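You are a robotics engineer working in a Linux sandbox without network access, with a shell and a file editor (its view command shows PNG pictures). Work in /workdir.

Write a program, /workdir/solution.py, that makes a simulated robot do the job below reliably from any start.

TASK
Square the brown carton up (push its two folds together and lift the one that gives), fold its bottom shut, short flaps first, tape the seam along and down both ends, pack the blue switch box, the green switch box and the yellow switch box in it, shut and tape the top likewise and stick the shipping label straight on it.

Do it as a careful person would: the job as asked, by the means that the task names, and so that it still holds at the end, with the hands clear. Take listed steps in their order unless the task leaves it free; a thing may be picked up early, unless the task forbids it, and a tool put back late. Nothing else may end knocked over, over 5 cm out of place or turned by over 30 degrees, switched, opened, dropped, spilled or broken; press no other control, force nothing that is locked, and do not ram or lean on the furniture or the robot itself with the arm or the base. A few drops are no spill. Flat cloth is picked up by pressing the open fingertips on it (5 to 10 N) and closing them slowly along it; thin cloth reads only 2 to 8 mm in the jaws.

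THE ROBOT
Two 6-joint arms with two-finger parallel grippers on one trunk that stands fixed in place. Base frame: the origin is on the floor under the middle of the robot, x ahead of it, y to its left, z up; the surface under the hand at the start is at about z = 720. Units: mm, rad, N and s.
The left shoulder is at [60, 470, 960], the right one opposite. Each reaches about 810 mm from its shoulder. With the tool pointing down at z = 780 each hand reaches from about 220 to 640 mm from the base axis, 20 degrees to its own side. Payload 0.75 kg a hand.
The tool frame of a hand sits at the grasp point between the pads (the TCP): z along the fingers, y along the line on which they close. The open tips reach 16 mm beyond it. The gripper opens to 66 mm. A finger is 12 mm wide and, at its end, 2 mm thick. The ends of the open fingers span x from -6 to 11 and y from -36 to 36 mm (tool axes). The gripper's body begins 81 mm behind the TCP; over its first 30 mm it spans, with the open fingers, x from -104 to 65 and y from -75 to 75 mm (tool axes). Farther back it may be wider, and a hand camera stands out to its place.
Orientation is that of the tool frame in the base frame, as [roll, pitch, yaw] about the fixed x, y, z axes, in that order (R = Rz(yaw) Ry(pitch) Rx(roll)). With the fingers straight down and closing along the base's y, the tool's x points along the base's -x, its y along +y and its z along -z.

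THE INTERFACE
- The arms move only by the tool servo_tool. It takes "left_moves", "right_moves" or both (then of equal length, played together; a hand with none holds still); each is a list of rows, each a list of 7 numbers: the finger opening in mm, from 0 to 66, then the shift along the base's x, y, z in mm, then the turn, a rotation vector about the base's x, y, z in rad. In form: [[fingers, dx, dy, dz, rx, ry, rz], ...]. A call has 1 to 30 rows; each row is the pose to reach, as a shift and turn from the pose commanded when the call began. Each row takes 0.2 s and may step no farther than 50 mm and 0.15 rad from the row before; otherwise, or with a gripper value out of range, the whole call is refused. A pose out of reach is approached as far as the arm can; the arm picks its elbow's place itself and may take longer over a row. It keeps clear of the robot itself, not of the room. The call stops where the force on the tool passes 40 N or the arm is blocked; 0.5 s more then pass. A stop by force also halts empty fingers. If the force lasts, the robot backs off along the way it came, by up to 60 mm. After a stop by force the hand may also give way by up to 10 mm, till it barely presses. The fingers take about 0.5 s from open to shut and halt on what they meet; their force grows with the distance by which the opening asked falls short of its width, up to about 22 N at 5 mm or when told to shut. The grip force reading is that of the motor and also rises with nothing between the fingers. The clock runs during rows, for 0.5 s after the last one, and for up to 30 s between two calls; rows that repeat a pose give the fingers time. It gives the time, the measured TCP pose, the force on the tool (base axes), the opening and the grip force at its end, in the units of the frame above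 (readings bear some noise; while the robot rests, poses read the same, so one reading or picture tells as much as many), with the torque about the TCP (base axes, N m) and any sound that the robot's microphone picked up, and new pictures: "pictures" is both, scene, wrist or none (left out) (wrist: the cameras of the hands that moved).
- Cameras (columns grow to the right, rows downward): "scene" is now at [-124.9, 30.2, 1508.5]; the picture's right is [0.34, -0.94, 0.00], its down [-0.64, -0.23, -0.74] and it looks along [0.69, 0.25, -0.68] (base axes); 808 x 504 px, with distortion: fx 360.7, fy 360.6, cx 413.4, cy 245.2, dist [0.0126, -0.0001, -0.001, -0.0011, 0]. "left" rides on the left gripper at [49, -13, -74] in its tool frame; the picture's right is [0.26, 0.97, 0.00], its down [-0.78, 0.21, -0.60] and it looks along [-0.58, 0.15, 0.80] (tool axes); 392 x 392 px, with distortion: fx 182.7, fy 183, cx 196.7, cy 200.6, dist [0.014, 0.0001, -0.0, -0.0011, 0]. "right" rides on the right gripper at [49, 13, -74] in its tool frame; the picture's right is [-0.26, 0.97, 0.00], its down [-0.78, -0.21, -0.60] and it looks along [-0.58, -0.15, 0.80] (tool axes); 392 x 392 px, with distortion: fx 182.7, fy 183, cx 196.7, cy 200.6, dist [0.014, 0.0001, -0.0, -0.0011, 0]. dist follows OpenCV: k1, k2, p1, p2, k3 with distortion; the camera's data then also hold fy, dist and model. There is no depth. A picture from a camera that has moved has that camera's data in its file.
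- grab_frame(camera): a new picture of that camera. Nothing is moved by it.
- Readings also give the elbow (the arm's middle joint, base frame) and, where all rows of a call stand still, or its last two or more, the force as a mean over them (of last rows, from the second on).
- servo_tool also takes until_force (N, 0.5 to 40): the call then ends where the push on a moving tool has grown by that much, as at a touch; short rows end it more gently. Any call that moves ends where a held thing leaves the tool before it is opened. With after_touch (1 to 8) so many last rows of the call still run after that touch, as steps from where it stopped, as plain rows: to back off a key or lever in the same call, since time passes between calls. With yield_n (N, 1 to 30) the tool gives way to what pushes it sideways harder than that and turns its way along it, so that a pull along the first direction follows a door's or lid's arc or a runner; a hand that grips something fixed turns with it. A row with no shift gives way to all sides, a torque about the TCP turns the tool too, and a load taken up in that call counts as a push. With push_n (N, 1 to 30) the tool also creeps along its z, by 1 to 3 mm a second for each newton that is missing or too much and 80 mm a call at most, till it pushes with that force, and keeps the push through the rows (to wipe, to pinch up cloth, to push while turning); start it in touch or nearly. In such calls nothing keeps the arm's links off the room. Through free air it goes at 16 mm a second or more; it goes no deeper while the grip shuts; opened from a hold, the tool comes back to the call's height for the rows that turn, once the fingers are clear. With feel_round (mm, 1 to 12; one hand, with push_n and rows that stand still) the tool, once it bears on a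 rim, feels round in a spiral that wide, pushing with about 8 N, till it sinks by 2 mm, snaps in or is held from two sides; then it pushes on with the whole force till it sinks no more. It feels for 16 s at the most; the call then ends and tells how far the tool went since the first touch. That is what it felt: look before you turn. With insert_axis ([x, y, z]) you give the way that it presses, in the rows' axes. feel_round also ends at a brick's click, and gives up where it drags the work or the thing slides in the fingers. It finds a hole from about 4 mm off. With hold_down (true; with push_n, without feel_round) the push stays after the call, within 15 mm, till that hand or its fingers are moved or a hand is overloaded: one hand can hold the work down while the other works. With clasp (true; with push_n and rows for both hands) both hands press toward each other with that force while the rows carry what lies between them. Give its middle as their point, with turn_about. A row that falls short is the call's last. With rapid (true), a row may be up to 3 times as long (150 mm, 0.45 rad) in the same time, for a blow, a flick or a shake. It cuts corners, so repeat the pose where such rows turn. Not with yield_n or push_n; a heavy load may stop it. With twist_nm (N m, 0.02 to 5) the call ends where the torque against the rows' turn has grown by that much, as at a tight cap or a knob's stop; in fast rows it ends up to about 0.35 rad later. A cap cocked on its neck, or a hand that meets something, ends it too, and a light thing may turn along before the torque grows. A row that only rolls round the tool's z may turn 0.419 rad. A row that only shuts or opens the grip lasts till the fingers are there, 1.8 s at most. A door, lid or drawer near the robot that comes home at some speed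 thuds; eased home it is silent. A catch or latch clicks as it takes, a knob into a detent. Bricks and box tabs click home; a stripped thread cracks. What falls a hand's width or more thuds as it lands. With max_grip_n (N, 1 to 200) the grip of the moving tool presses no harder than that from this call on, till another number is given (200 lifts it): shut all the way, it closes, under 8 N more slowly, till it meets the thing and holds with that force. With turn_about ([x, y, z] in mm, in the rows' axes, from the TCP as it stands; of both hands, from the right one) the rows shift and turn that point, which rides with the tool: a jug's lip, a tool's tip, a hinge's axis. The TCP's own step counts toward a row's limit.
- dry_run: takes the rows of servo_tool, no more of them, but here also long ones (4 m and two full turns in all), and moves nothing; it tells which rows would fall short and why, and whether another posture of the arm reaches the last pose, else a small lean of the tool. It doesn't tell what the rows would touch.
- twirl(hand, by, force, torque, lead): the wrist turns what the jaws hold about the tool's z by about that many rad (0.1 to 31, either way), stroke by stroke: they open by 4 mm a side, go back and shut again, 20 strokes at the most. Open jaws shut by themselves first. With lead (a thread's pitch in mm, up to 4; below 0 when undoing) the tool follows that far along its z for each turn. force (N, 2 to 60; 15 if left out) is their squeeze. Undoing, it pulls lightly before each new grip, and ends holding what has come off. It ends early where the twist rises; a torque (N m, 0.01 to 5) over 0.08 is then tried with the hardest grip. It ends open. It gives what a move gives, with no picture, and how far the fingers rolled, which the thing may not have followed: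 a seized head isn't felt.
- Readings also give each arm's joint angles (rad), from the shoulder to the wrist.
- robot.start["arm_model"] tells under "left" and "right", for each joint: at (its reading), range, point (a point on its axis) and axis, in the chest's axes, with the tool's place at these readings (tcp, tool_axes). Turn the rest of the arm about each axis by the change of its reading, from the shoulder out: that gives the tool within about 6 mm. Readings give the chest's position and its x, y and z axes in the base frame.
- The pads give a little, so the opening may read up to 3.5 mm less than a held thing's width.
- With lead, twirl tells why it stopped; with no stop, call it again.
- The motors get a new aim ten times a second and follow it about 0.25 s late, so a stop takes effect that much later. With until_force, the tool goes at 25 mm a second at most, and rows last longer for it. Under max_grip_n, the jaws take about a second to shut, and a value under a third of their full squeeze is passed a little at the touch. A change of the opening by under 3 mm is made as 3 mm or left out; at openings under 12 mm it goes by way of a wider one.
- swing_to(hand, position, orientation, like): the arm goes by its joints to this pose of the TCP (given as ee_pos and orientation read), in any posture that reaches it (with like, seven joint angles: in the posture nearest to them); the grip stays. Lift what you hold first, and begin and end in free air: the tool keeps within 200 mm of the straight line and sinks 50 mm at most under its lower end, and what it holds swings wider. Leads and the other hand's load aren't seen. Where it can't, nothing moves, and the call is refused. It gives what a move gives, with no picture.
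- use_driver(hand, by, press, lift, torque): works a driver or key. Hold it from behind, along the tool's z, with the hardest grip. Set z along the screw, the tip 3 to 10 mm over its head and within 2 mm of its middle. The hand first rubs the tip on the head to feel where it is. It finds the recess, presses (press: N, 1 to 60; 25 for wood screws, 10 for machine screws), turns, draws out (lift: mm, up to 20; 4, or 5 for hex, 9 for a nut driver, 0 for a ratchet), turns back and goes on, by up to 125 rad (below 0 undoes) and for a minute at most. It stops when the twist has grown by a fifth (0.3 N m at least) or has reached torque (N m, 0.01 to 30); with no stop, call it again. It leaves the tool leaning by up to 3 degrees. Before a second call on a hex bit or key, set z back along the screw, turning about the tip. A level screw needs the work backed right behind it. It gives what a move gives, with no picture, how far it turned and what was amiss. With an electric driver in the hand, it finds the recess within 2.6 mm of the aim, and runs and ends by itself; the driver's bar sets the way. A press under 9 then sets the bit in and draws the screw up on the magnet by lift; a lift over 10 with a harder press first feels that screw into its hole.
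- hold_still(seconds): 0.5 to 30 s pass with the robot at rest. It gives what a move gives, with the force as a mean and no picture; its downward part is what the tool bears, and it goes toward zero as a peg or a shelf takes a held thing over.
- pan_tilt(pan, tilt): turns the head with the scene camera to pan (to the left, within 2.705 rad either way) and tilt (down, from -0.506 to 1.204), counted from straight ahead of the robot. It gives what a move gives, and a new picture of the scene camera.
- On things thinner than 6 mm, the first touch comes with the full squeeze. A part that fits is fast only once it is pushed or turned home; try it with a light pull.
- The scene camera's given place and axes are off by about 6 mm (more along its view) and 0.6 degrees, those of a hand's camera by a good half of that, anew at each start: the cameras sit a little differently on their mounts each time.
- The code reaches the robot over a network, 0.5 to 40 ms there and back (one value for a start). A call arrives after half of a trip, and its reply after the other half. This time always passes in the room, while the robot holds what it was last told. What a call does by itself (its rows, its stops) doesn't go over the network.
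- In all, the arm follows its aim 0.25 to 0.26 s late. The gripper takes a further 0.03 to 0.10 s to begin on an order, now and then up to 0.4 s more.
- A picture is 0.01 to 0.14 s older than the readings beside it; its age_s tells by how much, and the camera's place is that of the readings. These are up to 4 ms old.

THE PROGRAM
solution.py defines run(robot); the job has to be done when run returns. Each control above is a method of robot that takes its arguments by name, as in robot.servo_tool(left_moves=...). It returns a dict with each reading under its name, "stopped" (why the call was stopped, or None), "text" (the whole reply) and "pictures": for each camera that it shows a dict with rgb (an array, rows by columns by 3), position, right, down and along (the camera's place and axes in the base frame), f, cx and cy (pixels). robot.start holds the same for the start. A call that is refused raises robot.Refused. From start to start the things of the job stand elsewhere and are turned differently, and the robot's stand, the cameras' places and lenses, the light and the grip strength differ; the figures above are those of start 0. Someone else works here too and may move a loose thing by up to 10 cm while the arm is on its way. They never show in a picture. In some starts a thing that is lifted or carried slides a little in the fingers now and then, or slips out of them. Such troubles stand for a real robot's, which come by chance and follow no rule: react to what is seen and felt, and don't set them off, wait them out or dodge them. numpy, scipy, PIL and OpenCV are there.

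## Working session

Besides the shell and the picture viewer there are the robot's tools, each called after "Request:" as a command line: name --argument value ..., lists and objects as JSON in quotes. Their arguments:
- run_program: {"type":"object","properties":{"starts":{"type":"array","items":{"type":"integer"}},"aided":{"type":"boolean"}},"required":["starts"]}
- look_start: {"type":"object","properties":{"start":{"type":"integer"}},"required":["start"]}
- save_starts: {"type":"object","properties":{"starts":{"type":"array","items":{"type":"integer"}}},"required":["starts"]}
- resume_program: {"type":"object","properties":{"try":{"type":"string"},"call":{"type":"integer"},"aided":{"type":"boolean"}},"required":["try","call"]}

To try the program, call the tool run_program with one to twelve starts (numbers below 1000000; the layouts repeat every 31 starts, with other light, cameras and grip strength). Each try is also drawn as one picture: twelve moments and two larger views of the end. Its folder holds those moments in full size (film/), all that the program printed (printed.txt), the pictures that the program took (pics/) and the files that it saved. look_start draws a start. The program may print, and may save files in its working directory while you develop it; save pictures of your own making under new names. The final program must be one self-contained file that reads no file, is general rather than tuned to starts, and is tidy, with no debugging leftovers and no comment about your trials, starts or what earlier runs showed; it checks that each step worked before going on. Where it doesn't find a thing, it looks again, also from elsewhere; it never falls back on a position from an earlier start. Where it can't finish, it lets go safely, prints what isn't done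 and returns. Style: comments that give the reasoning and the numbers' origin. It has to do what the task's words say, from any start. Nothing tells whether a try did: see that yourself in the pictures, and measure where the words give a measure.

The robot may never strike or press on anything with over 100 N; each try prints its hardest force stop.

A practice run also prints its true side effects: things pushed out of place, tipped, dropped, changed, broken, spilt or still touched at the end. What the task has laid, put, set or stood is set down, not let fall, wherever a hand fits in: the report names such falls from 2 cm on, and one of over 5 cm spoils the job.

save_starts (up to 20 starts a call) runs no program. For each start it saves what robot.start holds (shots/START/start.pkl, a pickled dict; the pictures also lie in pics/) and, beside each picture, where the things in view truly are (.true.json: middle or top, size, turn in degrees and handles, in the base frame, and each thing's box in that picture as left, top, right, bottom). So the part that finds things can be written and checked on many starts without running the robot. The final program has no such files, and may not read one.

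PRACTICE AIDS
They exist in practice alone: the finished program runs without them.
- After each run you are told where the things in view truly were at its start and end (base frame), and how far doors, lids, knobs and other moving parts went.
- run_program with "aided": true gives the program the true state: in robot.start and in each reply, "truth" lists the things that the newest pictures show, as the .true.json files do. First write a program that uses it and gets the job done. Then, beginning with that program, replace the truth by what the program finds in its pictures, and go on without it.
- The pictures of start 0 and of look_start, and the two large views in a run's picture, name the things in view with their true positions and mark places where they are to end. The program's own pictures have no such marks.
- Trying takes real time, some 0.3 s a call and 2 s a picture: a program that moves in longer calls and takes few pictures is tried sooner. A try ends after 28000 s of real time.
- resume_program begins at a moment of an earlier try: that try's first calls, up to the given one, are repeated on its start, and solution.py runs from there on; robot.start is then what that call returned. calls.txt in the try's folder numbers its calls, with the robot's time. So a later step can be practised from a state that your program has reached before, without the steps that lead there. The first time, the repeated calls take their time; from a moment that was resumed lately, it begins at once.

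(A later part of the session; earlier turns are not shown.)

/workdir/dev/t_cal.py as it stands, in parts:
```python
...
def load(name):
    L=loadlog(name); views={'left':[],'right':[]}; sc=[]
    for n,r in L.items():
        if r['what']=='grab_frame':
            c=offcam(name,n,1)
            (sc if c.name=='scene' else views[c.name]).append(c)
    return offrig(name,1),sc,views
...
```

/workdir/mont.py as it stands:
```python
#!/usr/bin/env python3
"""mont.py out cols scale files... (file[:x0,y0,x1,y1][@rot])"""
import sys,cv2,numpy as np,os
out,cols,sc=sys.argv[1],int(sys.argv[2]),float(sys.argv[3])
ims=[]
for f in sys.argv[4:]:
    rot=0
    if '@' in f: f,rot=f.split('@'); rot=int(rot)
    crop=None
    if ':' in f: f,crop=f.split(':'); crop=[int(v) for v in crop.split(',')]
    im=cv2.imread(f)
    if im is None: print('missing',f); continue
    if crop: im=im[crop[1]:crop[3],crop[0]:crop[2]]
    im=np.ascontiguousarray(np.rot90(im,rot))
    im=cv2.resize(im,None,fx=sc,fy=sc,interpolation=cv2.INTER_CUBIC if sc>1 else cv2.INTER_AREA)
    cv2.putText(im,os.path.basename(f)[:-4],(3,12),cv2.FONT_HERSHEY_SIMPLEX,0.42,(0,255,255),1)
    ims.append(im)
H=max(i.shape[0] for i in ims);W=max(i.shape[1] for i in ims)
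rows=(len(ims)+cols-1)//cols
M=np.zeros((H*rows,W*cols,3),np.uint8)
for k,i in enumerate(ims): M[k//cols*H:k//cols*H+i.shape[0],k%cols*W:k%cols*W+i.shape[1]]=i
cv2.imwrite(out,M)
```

```bash
cd /workdir; cat src/c_vision.py src/d_things.py src/e_find.py src/f_survey.py
```

```text
# ----------------------------------------------------------------------------------------------
# Seeing.  Things are sets of blocks of known size; their outlines are fitted to colour edges.
# ----------------------------------------------------------------------------------------------
# Colour as (log R/G, log G/B), which shading hardly changes, and its spread over lights and cameras.
HUES = {"carton": ((0.22, 0.37), 0.13), "blue": ((-0.62, -0.68), 0.38), "green": ((-0.95, 0.62), 0.42),
        "yellow": ((0.22, 1.3), 0.5), "red": ((1.0, 0.12), 0.38), "roll": ((0.42, 0.72), 0.2)}


class Camera:
    """A picture and where it was taken from."""

    def __init__(self, picture, rig, name):
        self.name, self.rgb, self.maps = name, picture["rgb"], {}
        self.focal, self.centre = vec(picture["f"], picture["fy"]), vec(picture["cx"], picture["cy"])
        self.lens = np.array(picture["dist"], float)
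        u, _, v = np.linalg.svd(np.column_stack([picture["right"], picture["down"], picture["along"]]))
        self.given = (np.array(picture["position"], float), u @ v)
        if name == "scene":
            self.place(rig.head)
        else:
            arm = getattr(rig, name)
            self.joints = arm.read()
            self.in_tool = compose(invert(forward(name, self.joints)), self.given)
            self.place(arm.mount, arm.offset)

    def place(self, error, offset=None):
        """Put the camera where these errors of its mount and of the arm's joints have it."""
        p, R = self.given if offset is None else self.in_tool
        self.p, self.R = p + error[:3], from_rotvec(error[3:]) @ R
        if offset is not None:
            self.p, self.R = compose(forward(self.name, self.joints + offset), (self.p, self.R))
        return self

    def _distort(self, xy):
        x, y, (k1, k2, p1, p2, k3) = xy[..., 0], xy[..., 1], self.lens
        r2 = np.minimum(x * x + y * y, 9)
        gain = 1 + r2 * (k1 + r2 * (k2 + r2 * k3))
        return np.stack([x * gain + 2 * p1 * x * y + p2 * (r2 + 2 * x * x),
                         y * gain + 2 * p2 * x * y + p1 * (r2 + 2 * y * y)], -1)

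    def project(self, points):
        local = (np.asarray(points, float) - self.p) @ self.R
        return self._distort(local[..., :2] / np.maximum(local[..., 2:], 1e-3)) * self.focal + self.centre

    def rays(self, pixels):
        wanted = (np.asarray(pixels, float) - self.centre) / self.focal
        xy = wanted
        for _ in range(4):
            xy = xy + wanted - self._distort(xy)
        return np.concatenate([xy, np.ones_like(xy[..., :1])], -1) @ self.R.T

    def shows(self, pixels, rim=3):
        size = vec(*self.rgb.shape[1::-1])
        return ((pixels >= rim) & (pixels <= size - 1 - rim)).all(-1)

    def map(self, name):
        """Brightness ("light"), or how like a named colour each pixel is, from 0 to 1."""
        if name not in self.maps:
            if name == "light":
                result = self.rgb.max(2)
            elif name == "hue":
                logs = np.log(cv2.GaussianBlur(self.rgb.astype(np.float32), (0, 0), 0.6) + 8)
                result = logs[..., :2] - logs[..., 1:]
            else:
                hue, spread = HUES[name]
                away = self.map("hue") - np.float32(hue)
                if name == "yellow":           # only too little blue sets it apart from brown
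                    away = np.dstack([2.5 * away[..., 0], np.minimum(away[..., 1], 0)])
                result = np.clip(1.2 - np.linalg.norm(away, axis=-1) / (2 * spread), 0, 1)
            self.maps[name] = result.astype(np.float32)
        return self.maps[name]

    def sample(self, name, pixels):
        pixels = np.clip(pixels, -10, 2000).astype(np.float32)
        flat = pixels.ndim == 2
        values = cv2.remap(self.map(name), pixels[None] if flat else pixels, None, cv2.INTER_LINEAR)
        return values[0] if flat else values

    def at(self, name, points):
        return self.sample(name, self.project(points))


class Shape:
    """Blocks of one colour: centres, and axes as columns that are half a side long."""

    def __init__(self, colour, centres, axes):
        self.colour, self.centres, self.axes = colour, np.array(centres, float), np.array(axes, float)

    def posed(self, pose):
        return Shape(self.colour, pose[0] + self.centres @ pose[1].T, pose[1] @ self.axes)

    def points(self, block, local):
        return self.centres[block] + np.einsum("nij,nj->ni", self.axes[block], local)

    def depth(self, origin, rays):
        """How far along each ray the shape is met; infinite where it is missed."""
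        back = np.linalg.inv(self.axes)
        start = np.einsum("nij,nj->ni", back, origin - self.centres)
        way = np.einsum("nij,mj->mni", back, rays)
        way = np.where(np.abs(way) < 1e-12, 1e-12, way)
        a, b = (-1 - start) / way, (1 - start) / way
        enter, leave = np.minimum(a, b).max(-1), np.maximum(a, b).min(-1)
        return np.where((enter < leave) & (enter > 0), enter, np.inf).min(1)

    def outline(self, camera, spacing=8.0):
        """Points of the outline in the picture: their block, place in it, pixel and outward normal."""
        blocks, places, tangents = [], [], []
        eyes = np.linalg.solve(self.axes, (camera.p - self.centres)[..., None])[..., 0]
        for n, eye in enumerate(eyes):
            for k, i, j in ((0, 1, 2), (1, 2, 0), (2, 0, 1)):
                half = norm(self.axes[n][:, k])
                count = int(2 * half / spacing)
                for si, sj in ((1, 1), (1, -1), (-1, 1), (-1, -1)):
                    if count and (si * eye[i] > 1) != (sj * eye[j] > 1):
                        local = np.empty((count, 3))
                        local[:, k], local[:, i], local[:, j] = (np.arange(count) + 0.5) / count * 2 - 1, si, sj
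                        blocks += [n] * count
                        places.append(local)
                        tangents.append(np.tile(self.axes[n][:, k] / half, (count, 1)))
        blocks, places = np.array(blocks), np.vstack(places)
        points = self.points(blocks, places)
        pixels = camera.project(points)
        normals = (camera.project(points + np.vstack(tangents)) - pixels)[:, ::-1] * (1, -1)
        inward = camera.project(points + 0.01 * (self.centres[blocks] - points)) - pixels
        normals *= (-np.sign((inward * normals).sum(1)) / (np.linalg.norm(normals, axis=1) + 1e-9))[:, None]
        keep = ((points - camera.p) @ camera.R[:, 2] > 20) & camera.shows(pixels)
        for out in (0.15, 2.5):            # an edge with more of the shape just beyond it shows no contrast
            keep[keep] = np.isinf(self.depth(camera.p, camera.rays(pixels[keep] + out * normals[keep])))
        return blocks[keep], places[keep], pixels[keep], normals[keep]


def block(colour, size, centre=(0, 0, 0)):
    return Shape(colour, [centre], [np.diag(size) / 2])


def find_edges(camera, colour, pixels, normals, reach):
    """Along each normal, where the colour ends.  Ends against black are the arms in the way."""
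    steps = np.arange(-reach - 3, reach + 3.01, 0.5)
    line = pixels[:, None] + normals[:, None] * steps[None, :, None]
    light, shown = camera.sample("light", line), camera.shows(line, 0)
    kernel = np.float32([[0.4, 0.6, 0.8, 1, 1, 1, 0, -1, -1, -1, -0.8, -0.6, -0.4]]) / 4.8
    drop = cv2.filter2D(camera.sample(colour, line), -1, kernel)[:, 6:-6]
    drop = drop * shown[:, 12:] * shown[:, :-12]
    if colour != "dark":
        drop = drop * (light[:, 12:] > np.maximum(0.5 * light[:, :-12], 45))
    steps = steps[6:-6]
    best = np.argmax(drop * (1 - 0.4 * (steps / reach) ** 2), 1)
    inner, row = np.clip(best, 1, len(steps) - 2), np.arange(len(best))
    a, b, c = drop[row, inner - 1], drop[row, inner], drop[row, inner + 1]
    fine = np.clip(0.5 * (a - c) / np.minimum(a - 2 * b + c, -1e-6), -1, 1)
    return steps[inner] + 0.5 * fine, (b > 0.25) & (best == inner) & (a > 0) & (c > 0)


class Fit:
    """Adjusts numbers till the outlines of scene(numbers), a list of (camera, shape), lie on the
    pictures' edges.  `spread` is how far each number may well be from `prior`."""

    def __init__(self, scene, start, spread, reaches=(16, 10, 6, 4, 3), prior=None, spacing=8.0):
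        x, spread = np.array(start, float), np.array(spread, float)
        prior = x.copy() if prior is None else np.array(prior, float)
        for reach in reaches:
            matches, self.expected = [], 0
            for camera, shape in scene(x):
                blocks, places, pixels, normals = shape.outline(camera, spacing)
                if len(pixels):
                    self.expected += len(pixels)
                    away, found = find_edges(camera, shape.colour, pixels, normals, reach)
                    pixels = pixels + normals * away[:, None]
                    blocks, places, pixels, normals = blocks[found], places[found], pixels[found], normals[found]
                matches.append((blocks, places, pixels, normals))

            def misses(numbers):
                return np.concatenate([((camera.project(shape.points(b, local)) - pixels) * normals).sum(1)
                                       for (camera, shape), (b, local, pixels, normals) in zip(scene(numbers), matches)])

            miss = misses(x)
            slope = np.stack([(misses(x + step * 1e-3) - miss) * 1e3 for step in np.diag(spread)], 1)
            scale, change = max(reach / 5, 0.6), np.zeros(len(x))
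            for round_ in range(8):        # false matches fade out by their weights
                weight = (1 + ((miss + slope @ change) / (scale * (3 if round_ < 2 else 1.5))) ** 2) ** -2 / (2 * scale) ** 2
                normal = slope.T @ (slope * weight[:, None]) + np.eye(len(x))
                change = -np.linalg.solve(normal, slope.T @ (weight * miss) + (x - prior) / spread)
            x = x + change * spread
        self.x, self.matches = x, matches
        self.doubt = np.sqrt(np.diag(np.linalg.inv(normal))) * spread
        self.misses = miss + slope @ change
        self.hits = int((np.abs(self.misses) < 1.2).sum())
        self.share = self.hits / max(self.expected, 1)
        scene(x)
# ----------------------------------------------------------------------------------------------
# The things of the job, with the sizes measured on them.
# ----------------------------------------------------------------------------------------------
# Carton frame: origin in the middle of the front wall (the long wall that lies on the bench at
# first), x along it toward the right wall, y toward the top, z toward the back wall.
LENGTH, WIDTH, HEIGHT, FLAP, CARD = 220.0, 160.0, 102.0, 80.0, 3.5
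FLAT = 2 * DEG                     # corner angle of the folded carton; squared it is 90 degrees
FRONT, LEFT, BACK, RIGHT = range(4)
BOX = vec(115, 52, 46)
BOXES = ("blue", "green", "yellow")


def carton_walls(corner):
    """Middle, direction, inward normal, half length and half height of each wall.  The short
    flaps are creased 4 mm lower than the long ones, which close over them."""
    along, inward = vec(np.cos(corner), 0, np.sin(corner)), vec(np.sin(corner), 0, -np.cos(corner))
    layer = (Z - inward) * CARD / 2 * np.cos(corner)
    return [(np.zeros(3), X, Z, LENGTH / 2, HEIGHT / 2),
            (-LENGTH / 2 * X + WIDTH / 2 * along + layer, along, inward, WIDTH / 2, HEIGHT / 2 - 4),
            (WIDTH * along + layer, X, -Z, LENGTH / 2, HEIGHT / 2),
            (LENGTH / 2 * X + WIDTH / 2 * along, along, -inward, WIDTH / 2, HEIGHT / 2 - 4)]


def carton_shape(corner, flaps=np.zeros(8)):
    """Flap angles count inward from in line with the wall: the bottom's four, then the top's."""
    walls = carton_walls(corner)
    centres = [middle for middle, *_ in walls]
    axes = [np.column_stack([along * half, Y * high, inward * CARD / 2]) for _, along, inward, half, high in walls]
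    for n, angle in enumerate(flaps):
        (middle, along, inward, half, high), end = walls[n % 4], Y * (1 if n > 3 else -1)
        out, face = end * np.cos(angle) + inward * np.sin(angle), inward * np.cos(angle) - end * np.sin(angle)
        centres.append(middle + end * high + out * FLAP / 2)
        axes.append(np.column_stack([along * (half - 3), out * FLAP / 2, face * CARD / 2]))
    return Shape("carton", centres, axes)


def on_bench(place, height=0.0):
    """The pose of (x, y, heading) at this height over the bench."""
    return vec(place[0], place[1], BENCH + height), rot_z(place[2])


def flat_shape(place):
    return FLAT_SHAPE.posed(on_bench(place, CARD / 2))


def box_shape(colour, place, lift=0.0):
    return block(colour, BOX).posed(on_bench(place, BOX[2] / 2 + lift))


FLAT_SHAPE = carton_shape(FLAT)


def drum(colour, radius, height, centre, sides=16):
    """An upright cylinder, as blocks that make up a polygon."""
    half = np.diag([radius * 0.99, radius * np.tan(np.pi / sides), height / 2])
    return Shape(colour, [centre] * (sides // 2), [rot_z(2 * np.pi * k / sides) @ half for k in range(sides // 2)])


# Tape gun frame: origin on the roll's axis, in the plane of the side that it lies on; x from the
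# handle toward the roller, z along the roll's axis.
HANDLE = block("red", (127, 19.5, 28), (-122.5, -27.4, 27.5))
GUN = (HANDLE, drum("red", 37.4, 0.5, (0, 0, 53)), drum("roll", 52, 49, (0, 0, 28.5)))
ROLLER, ROLLER_RADIUS = vec(106, -59, 28), 12.0
# ----------------------------------------------------------------------------------------------
# Finding things anywhere on the bench: templates are slid over a view from straight above.
# ----------------------------------------------------------------------------------------------
AREA = ((120.0, 820.0), (-860.0, 560.0))       # x and y of all the bench that a hand can reach


def from_above(camera, name, height, cell):
    xs, ys = (np.arange(*span, cell) for span in AREA)
    return camera.at(name, np.stack([*np.meshgrid(xs, ys, indexing="ij"), np.full((len(xs), len(ys)), height)], -1))


def search(layers, template, radius, cell, angles):
    """Best (x, y, heading) and score.  template(u, v) gives a weight for each layer."""
    half = int(radius / cell)
    dx, dy = np.meshgrid(*[np.arange(-half, half + 1) * cell] * 2, indexing="ij")
    best = (-np.inf, None)
    for angle in angles:
        c, s = np.cos(angle), np.sin(angle)
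        total = sum(cv2.filter2D(layer, -1, weights.astype(np.float32), borderType=cv2.BORDER_CONSTANT)
                    for layer, weights in zip(layers, template(c * dx + s * dy, c * dy - s * dx)))
        i, j = np.unravel_index(np.argmax(total), total.shape)
        if total[i, j] > best[0]:
            best = (float(total[i, j]), vec(AREA[0][0] + i * cell, AREA[1][0] + j * cell, angle))
    return best[1], best[0]


def rectangle(u, v, length, width):
    return ((np.abs(u) < length / 2) & (np.abs(v) < width / 2)).astype(float)


def mean_of(mask):
    return mask / max(mask.sum(), 1)


def find_flat_carton(camera):
    """(x, y, heading) of the folded carton, or None."""
    cell, length, width = 5.0, LENGTH + WIDTH, HEIGHT + 2 * FLAP
    brown = from_above(camera, "carton", BENCH + 10, cell)
    # Black is the robot in front of the bench, and speaks neither for nor against.
    vote = (2 * np.clip(1.3 * brown, 0, 1) - 1) * (from_above(camera, "light", BENCH + 10, cell) > 85)

    def template(u, v):
        inside = rectangle(u, v, length, width)
        return [(2 * inside - rectangle(u, v, length + 40, width + 40)) / inside.sum()]

    middle, score = search([vote.astype(np.float32)], template, 265, cell, np.arange(0, 180, 3) * DEG)
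    if score < 0.5:
        return None
    fits = []
    for angle in (middle[2], middle[2] - np.pi):
        start = vec(*(middle[:2] - WIDTH / 2 * level(angle)[:2]), angle)
        place = Fit(lambda x: [(camera, flat_shape(x))], start, (10, 10, 0.05), (8, 5, 3)).x
        # The dark slots between the flaps lie off the middle, and tell one end from the other.
        p, R = on_bench(place, 12)
        ys = np.r_[-125:-55:4, 55:125:4]
        light = camera.at("light", p + np.array([[(x, y, 0) for y in ys] for x in np.arange(34.0, 67)]) @ R.T).mean(1)
        fits.append((light.min() / np.median(light), place))
    return min(fits, key=lambda f: f[0])[1]


def find_box(camera, colour):
    """(x, y, heading) of a switch box on the bench, or None: a coloured top with a pale label."""
    cell, top = 3.0, BENCH + BOX[2]
    coloured = from_above(camera, colour, top, cell)
    light = from_above(camera, "light", top, cell)
    pale = (np.linalg.norm(from_above(camera, "hue", top, cell) - 0.05, axis=-1) < 0.3) & (light > 90)

    def template(u, v):
        face, label = rectangle(u, v, BOX[0], BOX[1]), rectangle(u, v, 80, 40)
        ends = face * (np.abs(u) > 42)
        round_ = rectangle(u, v, BOX[0] + 40, BOX[1] + 40) - rectangle(u, v, BOX[0] + 8, BOX[1] + 8)
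        return [mean_of(ends) + 0.4 * mean_of(face - label - ends > 0) - 0.6 * mean_of(label) - 0.8 * mean_of(round_),
                0.3 * mean_of(label) - 0.3 * mean_of(ends)]

    place, score = search([coloured, pale.astype(np.float32)], template, 95, cell, np.arange(0, 180, 6) * DEG)
    if score < 0.45:
        return None
    return Fit(lambda x: [(camera, box_shape(colour, x))], place, (6, 6, 0.08), (4, 3, 3), spacing=5).x
# ----------------------------------------------------------------------------------------------
# The survey.  The hands are up to 6 degrees and 2 cm from where they read, so each first looks at
# the carton and the boxes from all sides; the errors are those that make all pictures agree.
# ----------------------------------------------------------------------------------------------
PARKED = vec(-0.35, -0.45, 1.95, 0, 1.45, 0)       # drawn back and turned out, off the head's view
HEAD = {"pan": -0.15, "tilt": 0.9}                 # shows all of the bench that the hands reach
# Azimuth from the shoulder's, dip, roll and distance: a set in which no two errors look alike.
VIEWS = ((-50, 50, -80, 440), (50, 70, 80, 340), (-25, 90, 80, 340), (50, 110, 80, 340),
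         (25, 110, 0, 260), (-50, 110, -80, 340), (50, 70, 40, 440), (-25, 70, -80, 340))
VIEW_SPOT = {"left": vec(400, 70, BENCH), "right": vec(410, -170, BENCH)}
CAMERA_AT, CAMERA_ALONG = vec(49, 0, -74), vec(-0.58, 0, 0.81)
ARM_SPREAD = np.r_[vec(1.5, 0.7, 0.7, 2.5, 1.5, 2.5) * DEG, [3.5] * 3, [0.3 * DEG] * 3]
HEAD_SPREAD = np.r_[[6.0] * 3, [0.5 * DEG] * 3]


def park(rig, *arms):
    rig.swing({arm: PARKED for arm in arms or rig.arms})


def viewing(spot, R, distance):
    """The pose with this rotation whose camera looks at the spot."""
    return spot - R @ (CAMERA_AT + distance * CAMERA_ALONG), R


def find_parts(camera):
    places = {colour: find_box(camera, colour) for colour in BOXES}
    places["carton"] = find_flat_carton(camera)
    return {name: place for name, place in places.items() if place is not None}


def part_shape(name, place):
    return flat_shape(place) if name == "carton" else box_shape(name, place)


def take_views(rig, arm):
    spot, s, views = VIEW_SPOT[arm.side], SIDE[arm.side], []
    for azimuth, dip, roll, distance in VIEWS:
        R = aim(heading(spot - shoulder(arm.side)) / DEG + s * azimuth, dip, s * roll)
        rig.swing({arm: inverse(arm.side, *viewing(spot, R, distance))}, rest=1)
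        views.append(rig.look(arm.side))
    park(rig, arm)
    return views


def calibrate(rig, scene, views, places):
    """Fit the cameras' and joints' errors together with the places of the things."""
    errors = {}
    for side, cameras in views.items():
        shapes = [part_shape(*item) for item in places.items()]
        errors[side] = Fit(lambda x: [(camera.place(x[6:], x[:6]), shape) for camera in cameras for shape in shapes],
                           np.zeros(12), ARM_SPREAD, (40, 28, 20, 14, 10), spacing=14).x

    def everything(x):
        cameras = [scene.place(x[:6])] + [camera.place(x[at + 6:at + 12], x[at:at + 6])
                                          for side, at in (("left", 6), ("right", 18)) for camera in views[side]]
        shapes = [part_shape(name, place) for name, place in zip(places, x[30:].reshape(-1, 3))]
        return [(camera, shape) for camera in cameras for shape in shapes]

    seen = np.concatenate(list(places.values()))
    fit = Fit(everything, np.r_[np.zeros(6), errors["left"], errors["right"], seen],
              np.r_[HEAD_SPREAD, ARM_SPREAD, ARM_SPREAD, [30, 30, 0.1] * len(places)],
              (12, 8, 6, 4, 3), prior=np.r_[np.zeros(30), seen])
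    rig.head = fit.x[:6]
    for arm, error in zip(rig.arms, (fit.x[6:18], fit.x[18:30])):
        arm.goal = arm.goal - arm.offset + error[:6]
        arm.offset, arm.mount = error[:6], error[6:]
    return fit, dict(zip(places, fit.x[30:].reshape(-1, 3)))


def survey(rig):
    for arm in rig.arms:
        rig.resync(arm)
    park(rig)
    rig.call("pan_tilt", **HEAD)
    after = find_parts(rig.look())
    for _ in range(3):
        before, views = after, {arm.side: take_views(rig, arm) for arm in rig.arms}
        scene = rig.look()
        after = find_parts(scene)
        # Only what lay still all the while is of use.
        still = {name: place for name, place in after.items()
                 if name in before and norm(place[:2] - before[name][:2]) < 3}
        if "carton" in still:
            fit, places = calibrate(rig, scene, views, still)
            if fit.share > 0.4:
                return fit, places
    raise Failed("the hands' cameras could not be matched with the head's")
```

```bash
cd /workdir; cat build.py dev/harness.py dev/gun.py dev/load.py dev/dry.py; for i in 13 14 15 16; do echo "#### s$i"; cat dev/s$i.py; done
```

```text
#!/usr/bin/env python3
"""build.py [script.py [resume_try call]] : library + dev harness + script -> solution.py ; 'final' -> library only"""
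import sys,glob
lib='\n\n'.join(open(f).read().rstrip('\n')+'\n' for f in sorted(glob.glob('/workdir/src/*.py')))
open('/workdir/dev/lib.py','w').write(lib)
if len(sys.argv)>1:
    if sys.argv[1]=='final': out=lib
    else:
        res=repr((sys.argv[2],int(sys.argv[3]))) if len(sys.argv)>3 else 'None'
        out=lib+'\n\nRESUME='+res+'\n'+open('/workdir/dev/harness.py').read()+'\n\n'+open(sys.argv[1]).read()
    compile(out,'solution.py','exec'); open('/workdir/solution.py','w').write(out)
import pickle as _pk, glob as _glob, os as _os, time as _time, traceback as _tb
np.set_printoptions(suppress=True,precision=1,linewidth=220)
def say(*a):
    with open('log.txt','a') as f: print(*a,file=f)
class DevRig(Rig):
    def __init__(s,robot):
        super().__init__(robot); s.n=0; s.mem={}; s.truth={}; s.pend=None; s.t0=_time.time()
        s.note(robot.start)
        if RESUME:
            f=sorted(_glob.glob(f'/workdir/runs/{RESUME[0].rstrip("/")}/state_{RESUME[1]:03d}.pkl'))[0]
            arms,s.head,s.mem=_pk.load(open(f,'rb')); s.n=RESUME[1]
            for a,d in zip(s.arms,arms): a.__dict__.update(d)
    def note(s,r):
        for t in r.get('truth') or []: s.truth[t['name'].replace('brown carton','c').replace(' switch box','')]=dict(t,n=s.n)
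    def state(s): return ([{k:v for k,v in a.__dict__.items() if k!='rig'} for a in s.arms],s.head,s.mem)
    def save(s): _pk.dump(s.state(),open(f'state_{s.n:03d}.pkl','wb'))
    def call(s,name,**kw):
        s.save(); r=super().call(name,**kw); s.n+=1; s.last=r['text'] if name=='servo_tool' else getattr(s,'last',''); s.note(r); s.reply=r
        rec={k:v for k,v in r.items() if k not in('pictures',)}; rec.update(n=s.n,what=name,reading={k:v for k,v in s.reading.items() if k not in('pictures','text','truth','arm_model')})
        rec['cams']={c:{k:v for k,v in p.items() if k!='rgb'} for c,p in (r.get('pictures') or {}).items()}
        for c,p in (r.get('pictures') or {}).items(): cv2.imwrite(f'c{s.n:03d}_{c}.png',p['rgb'][:,:,::-1])
        with open('log.pkl','ab') as f: _pk.dump(rec,f)
        for l in r['text'].split('\n'):
            if 'sound' in l or 'heard' in l or 'short' in l or 'left the' in l: say('   !',l[:200])
        return r
    def play(s,rows,*a,**kw):
        ok=super().play(rows,*a,**kw)
        line=f"#{s.n} "
        for arm in sorted(rows,key=lambda a:a.side):
            p,R=arm.pose; t,T=arm.target
            f=lambda v:' '.join('%.0f'%x for x in v)
            line+=f"{arm.side[0].upper()} {f(arm.tip)} e {f(p-t)} a {f(to_rotvec(R@T.T)/DEG)} F {f(arm.force)} w{arm.width:.0f} | "
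        say(line,(s.reply['stopped'] or '')[:90])
        s.save(); return ok
    def T(s,*names,fresh=True):
        o=[]
        for k,t in sorted(s.truth.items()):
            if (not names or any(k==n or (n[-1]=='*' and n[:-1] in k) for n in names)) and (not fresh or t['n']==s.n):
                if 'now' in t: o.append(f"{''.join(w[:2] for w in k.split()[1:3])}={t['now']:.0f}")
                else: o.append(f"{k}{[int(v) for v in t.get('centre',t.get('top'))]} yaw{t['yaw']:.0f} tilt{t.get('tilt')}")
        say(f'   T#{s.n}',' '.join(o))
    def snap(s,*cams):
        out=[s.look(c) for c in cams or ('scene',)]; return out[0]
def overlay(name,camera,shapes,fit=None,sc=2):
    im=cv2.resize(np.ascontiguousarray(camera.rgb[:,:,::-1]),None,fx=sc,fy=sc,interpolation=cv2.INTER_CUBIC)
    for sh in shapes:
        for u in sh.outline(camera,3)[2]: cv2.circle(im,tuple(int(v) for v in np.round((u+.5)*sc-.5)),0,(255,0,255),-1)
    if name: cv2.imwrite(name,im)
    return im
def run(robot):
    rig=DevRig(robot)
    try: main(rig)
    except Exception:
        say('\n'.join(l for l in _tb.format_exc().split('\n')[3:] if l[:4]!='    '))
    rig.save(); say('real time',round(_time.time()-rig.t0),'cpu',round(_time.process_time()))
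def tcp(tip,R,*o): return (np.asarray(tip,float)-R@TIP,R,*o)
def ang(rig,cam='scene'):
    c=rig.look(cam); rig.T('c','c *'); return c
def goto(rig,goals):
    rig.swing({a:a.solve(*g[:2]) for a,g in goals.items()})
def brief(rig,cam='scene'):
    c=rig.look(cam); t=rig.truth; f=lambda k:('%.0f'%t[k]['now'] if k in t and t[k]['n']==rig.n else '?')
    w=[t[k]['now'] if 'back' not in k else 180-t[k]['now'] for k in ('c left wall','c right wall','c back wall') if k in t and t[k]['n']==rig.n]
    b=t.get('c'); 
    say(f'   T#{rig.n} wall',w[:1],'bottom FLBR',*[f(f'c {s} bottom flap') for s in('front','left','back','right')],'top',*[f(f'c {s} top flap') for s in('front','left','back','right')],
        (b['centre'],b['yaw'],b['tilt']) if b and b['n']==rig.n else '')
    rig.wall=w[0] if w else None
    return c
def tpose(rig,shift=(4,1,0)):
    """true pose of the carton from the truth list (needs a picture just before)"""
    t=rig.truth; P=[];Q=[]; f=lambda k:k in t and t[k]['n']==rig.n
    w=[t[k]['now'] if 'back' not in k else 180-t[k]['now'] for k in ('c left wall','c right wall','c back wall') if f(k)]
    w=w[0]*DEG if w else np.pi/2; names=('front','left','back','right')
    fl=[t[f'c {s} {e} flap']['now']*DEG if f(f'c {s} {e} flap') else 0 for e in('bottom','top') for s in names]
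    sh=carton_shape(w,fl)
    for k,c in zip(['c']+[f'c {s} wall' for s in names[1:]]+[f'c {s} {e} flap' for e in('bottom','top') for s in names],sh.centres):
        if f(k): P.append(c);Q.append(t[k]['centre'])
    P,Q=np.array(P),np.array(Q); R=Rotation.align_vectors(Q-Q.mean(0),P-P.mean(0))[0].as_matrix()
    return (Q.mean(0)-R@P.mean(0)+shift,R),w,fl
def gun_truth(rig,cam='scene'):
    rig.look(cam); t=rig.truth.get('red tape gun')
    say(f'   G#{rig.n}',{k:v for k,v in t.items() if k not in('name','box')} if t else None); return t
def P_(rig,*hs): return {a:[h[a] for h in hs] for a in hs[0]}
def qs(goals): say('   q',*[f"{a.side[0]}{np.round(inverse(a.side,*g[:2],a.goal),2).tolist() if inverse(a.side,*g[:2],a.goal) is not None else None}" for a,g in goals.items()])

def begin(rig,paths):
    """swing to the first pose of each path, in a posture that suits the whole path"""
    g={}
    for a,p in paths.items():
        q,room=a.plan(p); say('   plan',a.side,None if q is None else np.round(q,2).tolist(),round(room,2))
        if room<0: raise Failed('no posture')
        g[a]=q
    if any(np.abs(q-a.goal)[3:].max()>2 for a,q in g.items()):
        away={a:(a.goal*vec(0,0,0,1,1,1)+vec(0.0,-0.4,1.5,0,0,0)) for a,q in g.items() if np.abs(q-a.goal)[3:].max()>2}
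        rig.swing(away); rig.swing({a:np.r_[v[:3],g[a][3:]] for a,v in away.items()})
    rig.swing(g)
GR=vec(-86,-27.4,27.5)
def inhand(x):
    R=from_rotvec(x[3:])@np.diag([-1.,1,-1]); return (x[:3]+vec(2.5,0,6)-R@GR,R)
class G:
    def __init__(s,rig,mid,t): s.rig=rig; s.A=rig.right; s.mid=mid; s.t=t; s.w=np.cross(Z,t); s.x=rig.mem.get('gx',np.zeros(6)); s.h=inhand(s.x); s.A.point=s.h[0]+s.h[1]@ROLLER
    def P(s,u,h,phi,w=0):
        f=-Z*np.cos(phi*DEG)+s.t*np.sin(phi*DEG); R=np.column_stack([f,np.cross(s.w,f),s.w])
        return compose((s.mid+s.t*u+Z*h+s.w*w-R@ROLLER,R),invert(s.h))
    def see(s,use=False):
        c=s.rig.look('right'); hand=s.A.pose
        f=Fit(lambda x:[(c,k.posed(compose(hand,inhand(x)))) for k in GUN],s.x,[3,2,3,.02,.04,.1],(25,18,12,8,5,3),spacing=4); x=f.x
        g=compose(hand,inhand(x)); r=g[0]+g[1]@ROLLER-s.mid
        say('      gun',x[:3],x[3:]/DEG,'roller',vec(r@s.t,r@s.w,r[2]),'phi %.0f'%(np.arctan2(g[1][:,0]@s.t,-g[1][2,0])/DEG),'M %.2f'%(np.dot(s.rig.reading['right_ft_torque'],s.w)))
        if use: s.x=s.rig.mem['gx']=x; s.h=inhand(x); s.A.point=s.h[0]+s.h[1]@ROLLER
import sys,pickle,glob; sys.path.insert(0,'/workdir/dev')
from lib import *
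np.set_printoptions(suppress=True,precision=1,linewidth=200)
_c={}
def recs(run):
    if run not in _c:
        o={}
        with open(glob.glob(f'/workdir/runs/{run}*/log.pkl')[0],'rb') as f:
            while True:
                try: r=pickle.load(f); o[r['n']]=r
                except EOFError: break
        _c[run]=o
    return _c[run]
def rig_at(run,n):
    d=glob.glob(f'/workdir/runs/{run}*')[0]; r=recs(run)[n]
    class B: start=r['reading']
    rig=Rig(B); arms,rig.head,rig.mem=pickle.load(open(f'{d}/state_{n:03d}.pkl','rb'))
    for a,s in zip(rig.arms,arms): a.__dict__.update(s)
    rig.truth={t['name'].replace('brown carton','c').replace(' switch box',''):dict(t,n=n) for t in r.get('truth') or []}; rig.n=n
    return rig
def cam_at(run,n):
    d=glob.glob(f'/workdir/runs/{run}*')[0]; r=recs(run)[n]; rig=rig_at(run,n); (c,p),=r['cams'].items()
    cam=Camera(dict(p,rgb=cv2.imread(f'{d}/c{n:03d}_{c}.png')[:,:,::-1].copy()),rig,c); cam.rig=rig; return cam
def ortho(cam,pose,us,vs,h,sc=3,grid=20):
    U,V=np.meshgrid(np.arange(us[0],us[1],1/sc),np.arange(vs[1],vs[0],-1/sc))
    px=cam.project(pose[0]+np.stack([U,V,np.full_like(U,h)],-1)@pose[1].T).astype(np.float32)
    im=cv2.remap(np.ascontiguousarray(cam.rgb[:,:,::-1]),px,None,cv2.INTER_CUBIC)
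    if grid:
        for u in range(int(np.ceil(us[0]/grid))*grid,us[1],grid):
            for v in range(int(np.ceil(vs[0]/grid))*grid,vs[1],grid): cv2.drawMarker(im,(int((u-us[0])*sc),int((vs[1]-v)*sc)),(0,255,255) if u==0 or v==0 else (255,255,0),cv2.MARKER_CROSS,5)
    return im
def overlay(camera,shapes,sc=2,im=None,col=(255,0,255)):
    if im is None: im=cv2.resize(np.ascontiguousarray(camera.rgb[:,:,::-1]),None,fx=sc,fy=sc,interpolation=cv2.INTER_CUBIC)
    for sh in shapes:
        for u in sh.outline(camera,3)[2]: cv2.circle(im,tuple(int(v) for v in np.round((u+.5)*sc-.5)),0,col,-1)
    return im
def sheet(ims,cols,name='/workdir/v/b.png'):
    h=max(i.shape[0] for i in ims); w=max(i.shape[1] for i in ims); o=np.zeros((h*-(-len(ims)//cols),w*cols,3),np.uint8)
    for k,i in enumerate(ims): o[k//cols*h:k//cols*h+i.shape[0],k%cols*w:k%cols*w+i.shape[1]]=i
    cv2.imwrite(name,o)
"""runs solution.py against a stand-in robot that just follows; catches planning errors"""
import sys,os,pickle,glob,shutil,numpy as np,cv2
os.makedirs('/tmp/dry',exist_ok=True); os.chdir('/tmp/dry'); [os.remove(f) for f in glob.glob('*')]
G={'__name__':'sol'}; exec(compile(open('/workdir/solution.py').read(),'solution.py','exec'),G)
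def recs(run):
    o=[]
    with open(f'/workdir/runs/{run}/log.pkl','rb') as f:
        while True:
            try: o.append(pickle.load(f))
            except EOFError: return o
run,call=G['RESUME']; rs=[r for r in recs(run) if r['n']<=call]
c0=cv2.imread('/workdir/runs/040_start1/c044_right.png'); r0=recs('040_start1'); pics={'scene':dict(recs('038_start1')[2]['cams']['scene'],rgb=np.zeros((504,808,3),np.uint8))}; pics['left']=pics['right']=dict([r for r in r0 if r['n']==44][0]['cams']['right'],rgb=c0*0); truth=[]
for r in rs:
    for c,p in r['cams'].items(): pics[c]=dict(p,rgb=cv2.imread(f"/workdir/runs/{run}/c{r['n']:03d}_{c}.png")[:,:,::-1])
    if r.get('truth'): truth=r['truth']
class Bot:
    start=dict(rs[-1]['reading'],text='',truth=truth)
    def __getattr__(s,name):
        def f(**k):
            r=dict(s.start,stopped=None,text='',truth=truth,pictures={})
            if name=='grab_frame': r['pictures']={k['camera']:pics.get(k['camera'],pics.get('scene'))}
            return r
        return f
D=G['DevRig']; old=G['Rig'].play
def play(s,rows,*a,**k):
    ok=old(s,rows,*a,**k); s.reading=dict(s.reading)
    for arm in s.arms: s.reading[arm.side+'_joint angles']=np.insert(arm.goal-arm.offset,2,0).tolist(); s.reading[arm.side+'_grip_width']=arm.opening
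    Bot.start=s.reading; return ok
G['Rig'].play=play
G['run'](Bot())
for l in open('log.txt'):
    if l[0]!='#' and 'T#' not in l and l[0]!='(' and l.strip() and 'real time' not in l: print(l.rstrip()[:200])
#### s13
def main(rig):
    L,A=rig.arms
    mid=vec(402.2,-220.5,902); az=-89.82*DEG; t=level(az); n=level(az+np.pi/2); azd=az/DEG
    W=lambda u,v,h:mid+t*u+n*v+Z*h
    def pinch(b,inn,up,op,off=0,dip=35):
        T=from_rotvec(np.cross(Z,n)*b*DEG)
        return tcp(W(inn-111.5,-81.5,0)+T@(Z*up+n*off),T@aim(azd,dip),op)
    def press(u,h): return tcp(W(u,25,h),aim(azd+180,50),0)
    def back(a,r=66,out=0,u=-30):
        dip=35+a*0.25; a=a*DEG
        return tcp(W(u,81.5-r*np.sin(a)+(5+out)*np.cos(a),r*np.cos(a)+(5+out)*np.sin(a)),aim(azd+205,dip),0)
    def front(a,r=47,out=0,u=-60):
        a=a*DEG; return tcp(W(u,-81.5+r*np.sin(a)-(2+out)*np.cos(a)+33,r*np.cos(a)+(7+out)*np.sin(a)),aim(azd,38),66)
    nrm=lambda a,s,f:(s*n*np.cos(a*DEG)-Z*np.sin(a*DEG))*f
    ls=[pinch(0,-40,70,40,8),pinch(0,-20,50,40,8),pinch(0,45,45,40,8),pinch(0,50,20,40,8),pinch(0,50,-4,40,8)]
    rs=[press(150,80),press(110,70),press(66,50),press(58,20),press(52,-4)]
    begin(rig,{L:ls+[pinch(48,50,5,0),front(45),front(90)],A:rs+[back(0),back(90)]})
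    rig.move({L:ls,A:rs},80); brief(rig)
    rig.move({L:[pinch(0,50,-4,0)]},rest=2)
    rig.move({L:[pinch(20,50,-2,0),pinch(35,50,1,0),pinch(48,50,5,0)]},60); brief(rig)
    rig.move({A:[press(60,30),press(70,120),(back(0,out=25)[0]+Z*60,)+back(0)[1:],back(0,out=25),back(0)]}); brief(rig)
    for aa,f in (((15,30),3),((45,60),4),((75,90),7)):
        rig.move({A:[back(a) for a in aa],L:[L.target]*2},50,push={A:nrm(aa[-1],-1,f),L:n*f*np.cos(aa[-1]*DEG)}); brief(rig)
    rig.move({A:[back(90,u=10)]},50,push={A:-15*Z})
    T=from_rotvec(np.cross(Z,n)*42*DEG)
    rig.move({L:[pinch(42,50,10,16,5),pinch(42,50,25,30,12),front(42)]},50,push={L:nrm(42,1,3)}); brief(rig)
    rig.move({L:[front(a) for a in (60,75)]},50,push={L:nrm(75,1,8)}); brief(rig)
    rig.move({L:[front(90)]},50,push={L:-20*Z}); brief(rig)
    rig.move({A:[back(90,u=30,out=80)]}); brief(rig); rig.snap('left')
#### s14
ROLLER=vec(-183.5,-37,8)
def gpose(c,t,phi):
    u=-Z*np.cos(phi*DEG)+t*np.sin(phi*DEG); w=np.cross(Z,t); R=np.column_stack([-u,np.cross(w,u),-w]); return c-R@ROLLER,R
def main(rig):
    L,A=rig.arms
    g=vec(405.9,-446,737); R=aim(-5,90); A.opening=50
    t=level(82*DEG); mid=vec(400,-236,904)
    P=lambda u,h,phi:gpose(mid+t*u+Z*h,t,phi)
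    path=[P(-160,20,10),P(-160,-48,15),P(-125,-48,15),P(-125,0,15),P(-113,12,0),P(0,12,-20)]
    begin(rig,{A:[tcp(g+Z*290,R),tcp(g,R)]}); rig.move({A:[tcp(g+Z*40,R)]}); rig.move({A:[tcp(g,R)]},60)
    rig.grip(A,0,rest=2); A.load=(0.42,vec(-55,10,0))
    rig.move({A:[tcp(g+Z*300,R)]},80); rig.snap('right')
    begin(rig,{A:path}); rig.move({A:path[1:2]},80); rig.snap('right','scene')
    for p,F in ((P(-125,-48,15),t*8),(P(-125,-20,15),t*8),(P(-125,0,15),t*8),(P(-121,9,8),(t-Z)*6),(P(-110,12,0),-Z*10),(P(-70,12,-10),-Z*10),(P(-20,12,-20),-Z*10)):
        rig.move({A:[p]},40,push={A:F}); rig.snap('right'); brief(rig)
    rig.snap('left')
#### s15
def main(rig):
    L,A=rig.arms
    spot=vec(520,-445,745)
    for az,dip,roll,d in ((0,60,0,200),(60,50,0,200),(-40,55,0,200),(100,75,0,170),(0,100,0,190)):
        p,R=viewing(spot,aim(az,dip,roll),d)
        if p[2]<850: p=p+Z*(850-p[2])
        goto(rig,{A:(p+Z*60,R)}); rig.move({A:[(p,R)]}); rig.snap('right')
#### s16
GR=vec(-86,-27.4,27.5)
def inhand(x):
    R=from_rotvec(x[3:])@np.diag([-1.,1,-1]); return (x[:3]+vec(2.5,0,6)-R@GR,R)
class G:
    def __init__(s,rig,mid,t): s.rig=rig; s.A=rig.right; s.mid=mid; s.t=t; s.w=np.cross(Z,t); s.x=rig.mem.get('gx',np.zeros(6)); s.h=inhand(s.x); s.A.point=s.h[0]+s.h[1]@ROLLER
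    def P(s,u,h,phi,w=0):
        f=-Z*np.cos(phi*DEG)+s.t*np.sin(phi*DEG); R=np.column_stack([f,np.cross(s.w,f),s.w])
        return compose((s.mid+s.t*u+Z*h+s.w*w-R@ROLLER,R),invert(s.h))
    def see(s,use=False):
        c=s.rig.look('right'); hand=s.A.pose
        f=Fit(lambda x:[(c,k.posed(compose(hand,inhand(x)))) for k in GUN],s.x,[3,2,3,.02,.04,.1],(25,18,12,8,5,3),spacing=4); x=f.x
        g=compose(hand,inhand(x)); r=g[0]+g[1]@ROLLER-s.mid
        say('      gun',x[:3],x[3:]/DEG,'roller',vec(r@s.t,r@s.w,r[2]),'phi %.0f'%(np.arctan2(g[1][:,0]@s.t,-g[1][2,0])/DEG),'M %.2f'%(np.dot(s.rig.reading['right_ft_torque'],s.w)))
        if use: s.x=s.rig.mem['gx']=x; s.h=inhand(x); s.A.point=s.h[0]+s.h[1]@ROLLER
def main(rig):
    L,A=rig.arms; t=level(82.3*DEG); g=G(rig,vec(400,-236,903.75),t); g.see(True); P=g.P
    rig.move({A:[P(-140,-55,15)]},80)
    for N in (1.5,3,5):
        rig.move({A:[P(-126,-55,15)]},25,push={A:t*N},rest=2); say('N',N); g.see()
        rig.move({A:[P(-126,-25,15)]},60,push={A:t*N}); g.see(); rip='heard: rip' in rig.last
        rig.move({A:[P(-150,20,10)]},100); g.see()
        if rip or 'heard: rip' in rig.last: break
        rig.move({A:[P(-140,-55,15)]},80)
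    else:
        for N in (0,2,4,8):
            rig.move({A:[P(-95,30,5),P(-95,12,5)]},40,push={A:-Z*N},rest=2); say('top N',N); g.see()
            rig.move({A:[P(-60,12,5)]},60,push={A:-Z*N}); g.see(); rip='heard: rip' in rig.last
            rig.move({A:[P(-50,50,5)]},100); g.see()
            if rip or 'heard: rip' in rig.last: break
    rig.snap('scene','left')
```

View /workdir/start0/pics/000_scene.png

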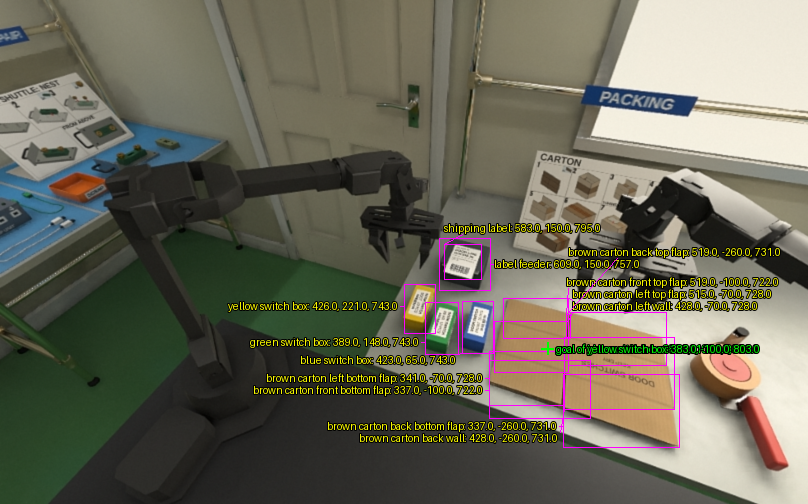

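```bash
cd /workdir; ls runs/043_start1 | head -80; cat runs/043_start1/log.txt | cut -c1-200; python3 -c "
import json,glob
for f in glob.glob('shots/1/pics/*scene*.true.json'):
    for t in json.load(open(f)): print(json.dumps(t)[:420])
" | head -40
```

```text
c195_right.png
c198_right.png
c200_right.png
c202_right.png
c205_right.png
c207_right.png
c209_right.png
c212_right.png
c214_right.png
c216_right.png
c219_right.png
c221_right.png
c223_right.png
c224_scene.png
c225_left.png
calls.txt
film
film.png
log.pkl
log.txt
pics
printed.txt
solution.py
state_194.pkl
state_195.pkl
state_196.pkl
state_197.pkl
state_198.pkl
state_199.pkl
state_200.pkl
state_201.pkl
state_202.pkl
state_203.pkl
state_204.pkl
state_205.pkl
state_206.pkl
state_207.pkl
state_208.pkl
state_209.pkl
state_210.pkl
state_211.pkl
state_212.pkl
state_213.pkl
state_214.pkl
state_215.pkl
state_216.pkl
state_217.pkl
state_218.pkl
state_219.pkl
state_220.pkl
state_221.pkl
state_222.pkl
state_223.pkl
state_224.pkl
state_225.pkl
      gun [-0.5 -1.4 -0.4] [-0.1  0.7 -0.7] roller [-164.5   -0.6  -56.5] phi 14 M -0.00
#196 R 381 -460 1025 e -0 -3 -1 a -0 0 0 F -3 -1 -3 w22 |  
#197 R 383 -444 1025 e -0 -1 -1 a -0 0 0 F -1 -1 -6 w22 |  
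N 1.5
      gun [-0.8 -1.2 -0.9] [-0.   0.6 -0.7] roller [-127.9    1.3  -56.7] phi 15 M 0.10
#199 R 382 -444 1057 e -1 -1 1 a -1 -0 0 F 0 -1 -7 w22 |  
      gun [-3.3 -1.4  0.1] [ 0.9  2.9 -0.4] roller [-126.8   -6.6  -27.2] phi 15 M 0.23
#201 R 381 -451 1109 e -1 0 1 a 0 -0 -0 F 0 1 -6 w22 |  
      gun [-2.3 -1.3  0.2] [ 0.2  1.7 -0.7] roller [-148.6   -3.2   19.9] phi 10 M 0.00
#203 R 381 -458 1026 e 0 -1 -0 a -0 -0 -0 F -0 0 -2 w22 |  
#204 R 383 -443 1026 e -0 1 0 a -1 0 0 F -2 -3 -4 w22 |  
N 3
      gun [-0.2 -1.3 -0.3] [-0.2  0.7 -0.7] roller [-127.8    0.9  -55.4] phi 14 M 0.25
#206 R 383 -442 1058 e -0 1 2 a -1 -0 0 F -0 -0 -7 w22 |  
      gun [-1.1 -1.  -0.8] [ 0.1  0.7 -0.9] roller [-128.6   -0.4  -25.3] phi 14 M 0.30
#208 R 382 -450 1109 e 0 1 1 a 0 -0 0 F 0 1 -7 w22 |  
      gun [-1.5 -1.3 -0.1] [ 0.4  1.6 -0.8] roller [-147.6   -4.    20.8] phi 10 M -0.03
#210 R 382 -457 1026 e 1 -0 0 a -0 0 -0 F 1 -0 -2 w22 |  
#211 R 384 -441 1026 e 1 2 -0 a -1 0 0 F -1 -3 -6 w22 |  
N 5
      gun [-0.7 -1.6 -0.2] [-0.1  0.8 -0.7] roller [-127.9   -1.2  -57.2] phi 14 M 0.36
#213 R 383 -441 1057 e -0 2 1 a -1 -0 0 F 1 -2 -7 w22 |  
      gun [-3.2 -2.1  0.3] [ 1.   2.8 -0.8] roller [-126.5   -6.8  -28.1] phi 14 M 0.48
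#215 R 382 -452 1110 e -0 -1 2 a 0 -1 0 F 0 1 -6 w22 |  
      gun [-2.1 -1.4 -0.2] [ 0.7  1.8 -1. ] roller [-150.3   -4.4   20.6] phi 10 M -0.00
#217 R 383 -457 1028 e 2 0 2 a -0 0 -0 F 0 0 -2 w22 |  
   ! heard: rip
#218 R 391 -381 1106 e -0 -1 1 a 1 -0 -0 F 0 1 -1 w22 |  
top N 0
      gun [-2.6 -1.2  0.8] [ 0.2  1.4 -1.3] roller [-94.9  -4.1  11.2] phi 5 M -0.23
   ! heard: rip
#220 R 397 -348 1105 e 1 -2 1 a 1 -0 -0 F -1 -2 -4 w22 |  
      gun [-1.9 -1.6  0.2] [-0.   0.5 -1.5] roller [-61.2  -1.6  11.7] phi 5 M -0.12
#222 R 396 -336 1141 e -1 -0 -2 a 1 -0 0 F 2 -0 -6 w22 |  
      gun [-3.2 -1.4  1.3] [ 0.8  2.6 -1.2] roller [-49.5  -6.5  45.7] phi 5 M -0.08
real time 62 cpu 2
"time_s"
"things"
```

```bash
cd /workdir; python3 mont.py v/a.png 3 1.2 runs/043_start1/c212_right.png runs/043_start1/c214_right.png runs/043_start1/c216_right.png runs/043_start1/c219_right.png runs/043_start1/c223_right.png runs/043_start1/c225_left.png; python3 -c "
import json,glob
for f in glob.glob('shots/1/pics/*scene*.true.json'):
    for t in json.load(open(f))['things']: print(json.dumps({k:v for k,v in t.items() if k!='box'})[:330])
" | head -30; ls runs/043_start1/film
```

```text
{"name": "blue switch box", "centre": [446.0, 123.0, 743.0], "size": [115.0, 52.0, 46.0], "yaw": 10.0, "tilt": 0, "foot_top_z": [720.0, 766.0]}
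{"name": "brown carton inside", "top": [331.0, -77.0, 803.0], "size": [208.0, 148.0], "yaw": -87.0}
{"name": "green switch box", "centre": [434.0, 207.0, 743.0], "size": [115.0, 52.0, 46.0], "yaw": 2.0, "tilt": 0, "foot_top_z": [720.0, 766.0]}
{"name": "yellow switch box", "centre": [428.0, 296.0, 743.0], "size": [115.0, 52.0, 46.0], "yaw": 9.0, "tilt": 0, "foot_top_z": [720.0, 766.0]}
{"name": "shipping label", "centre": [609.0, 221.0, 795.0], "size": [76.0, 114.0, 0.0], "yaw": -105.0, "tilt": 0, "foot_top_z": [794.0, 796.0]}
{"name": "brown carton left wall", "centre": [373.0, -44.0, 728.0], "moves": "turns", "axis": [-1.0, -0.06, 0.0], "pivot": [378.0, -124.0, 729.0], "now": 2.0, "shut_open": [90.0, 0.0]}
{"name": "brown carton left bottom flap", "centre": [286.0, -49.0, 728.0], "handles": [[255.0, -77.0, 729.0]], "moves": "turns", "axis": [0.06, -1.0, 0.03], "pivot": [327.0, -47.0, 728.0], "now": 0.0, "shut_open": [90.0, 0.0]}
{"name": "brown carton front bottom flap", "centre": [284.0, -80.0, 722.0], "handles": [[250.0, -46.0, 722.0]], "moves": "turns", "axis": [-0.06, 1.0, 0.0], "pivot": [325.0, -77.0, 722.0], "now": 0.0, "shut_open": [90.0, 0.0]}
{"name": "brown carton left top flap", "centre": [461.0, -39.0, 728.0], "handles": [[493.0, -37.0, 728.0]], "moves": "turns", "axis": [-0.06, 1.0, -0.03], "pivot": [420.0, -42.0, 728.0], "now": 0.0, "shut_open": [90.0, 0.0]}
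{"name": "brown carton front top flap", "centre": [466.0, -69.0, 722.0], "handles": [[499.0, -67.0, 722.0]], "moves": "turns", "axis": [0.06, -1.0, 0.0], "pivot": [426.0, -71.0, 722.0], "now": 0.0, "shut_open": [90.0, 0.0]}
{"name": "brown carton back wall", "centre": [385.0, -234.0, 731.0], "moves": "turns", "axis": [-1.0, -0.06, 0.0], "pivot": [391.0, -344.0, 729.0], "now": 178.0, "shut_open": [90.0, 0.0]}
{"name": "brown carton back bottom flap", "centre": [293.0, -239.0, 731.0], "handles": [[263.0, -277.0, 731.0]], "moves": "turns", "axis": [0.06, -1.0, 0.0], "pivot": [334.0, -237.0, 731.0], "now": 0.0, "shut_open": [90.0, 0.0]}
{"name": "brown carton back top flap", "centre": [476.0, -229.0, 731.0], "handles": [[508.0, -227.0, 731.0]], "moves": "turns", "axis": [-0.06, 1.0, 0.0], "pivot": [435.0, -231.0, 731.0], "now": 0.0, "shut_open": [90.0, 0.0]}
{"name": "label feeder", "centre": [634.0, 214.0, 757.0], "size": [120.0, 118.0, 75.0], "yaw": -105.0, "tilt": 0, "foot_top_z": [720.0, 795.0]}
00_226s.png
01_226s.png
02_238s.png
03_238s.png
04_238s.png
05_252s.png
06_252s.png
07_253s.png
08_253s.png
09_253s.png
10_253s.png
11_253s.png
```

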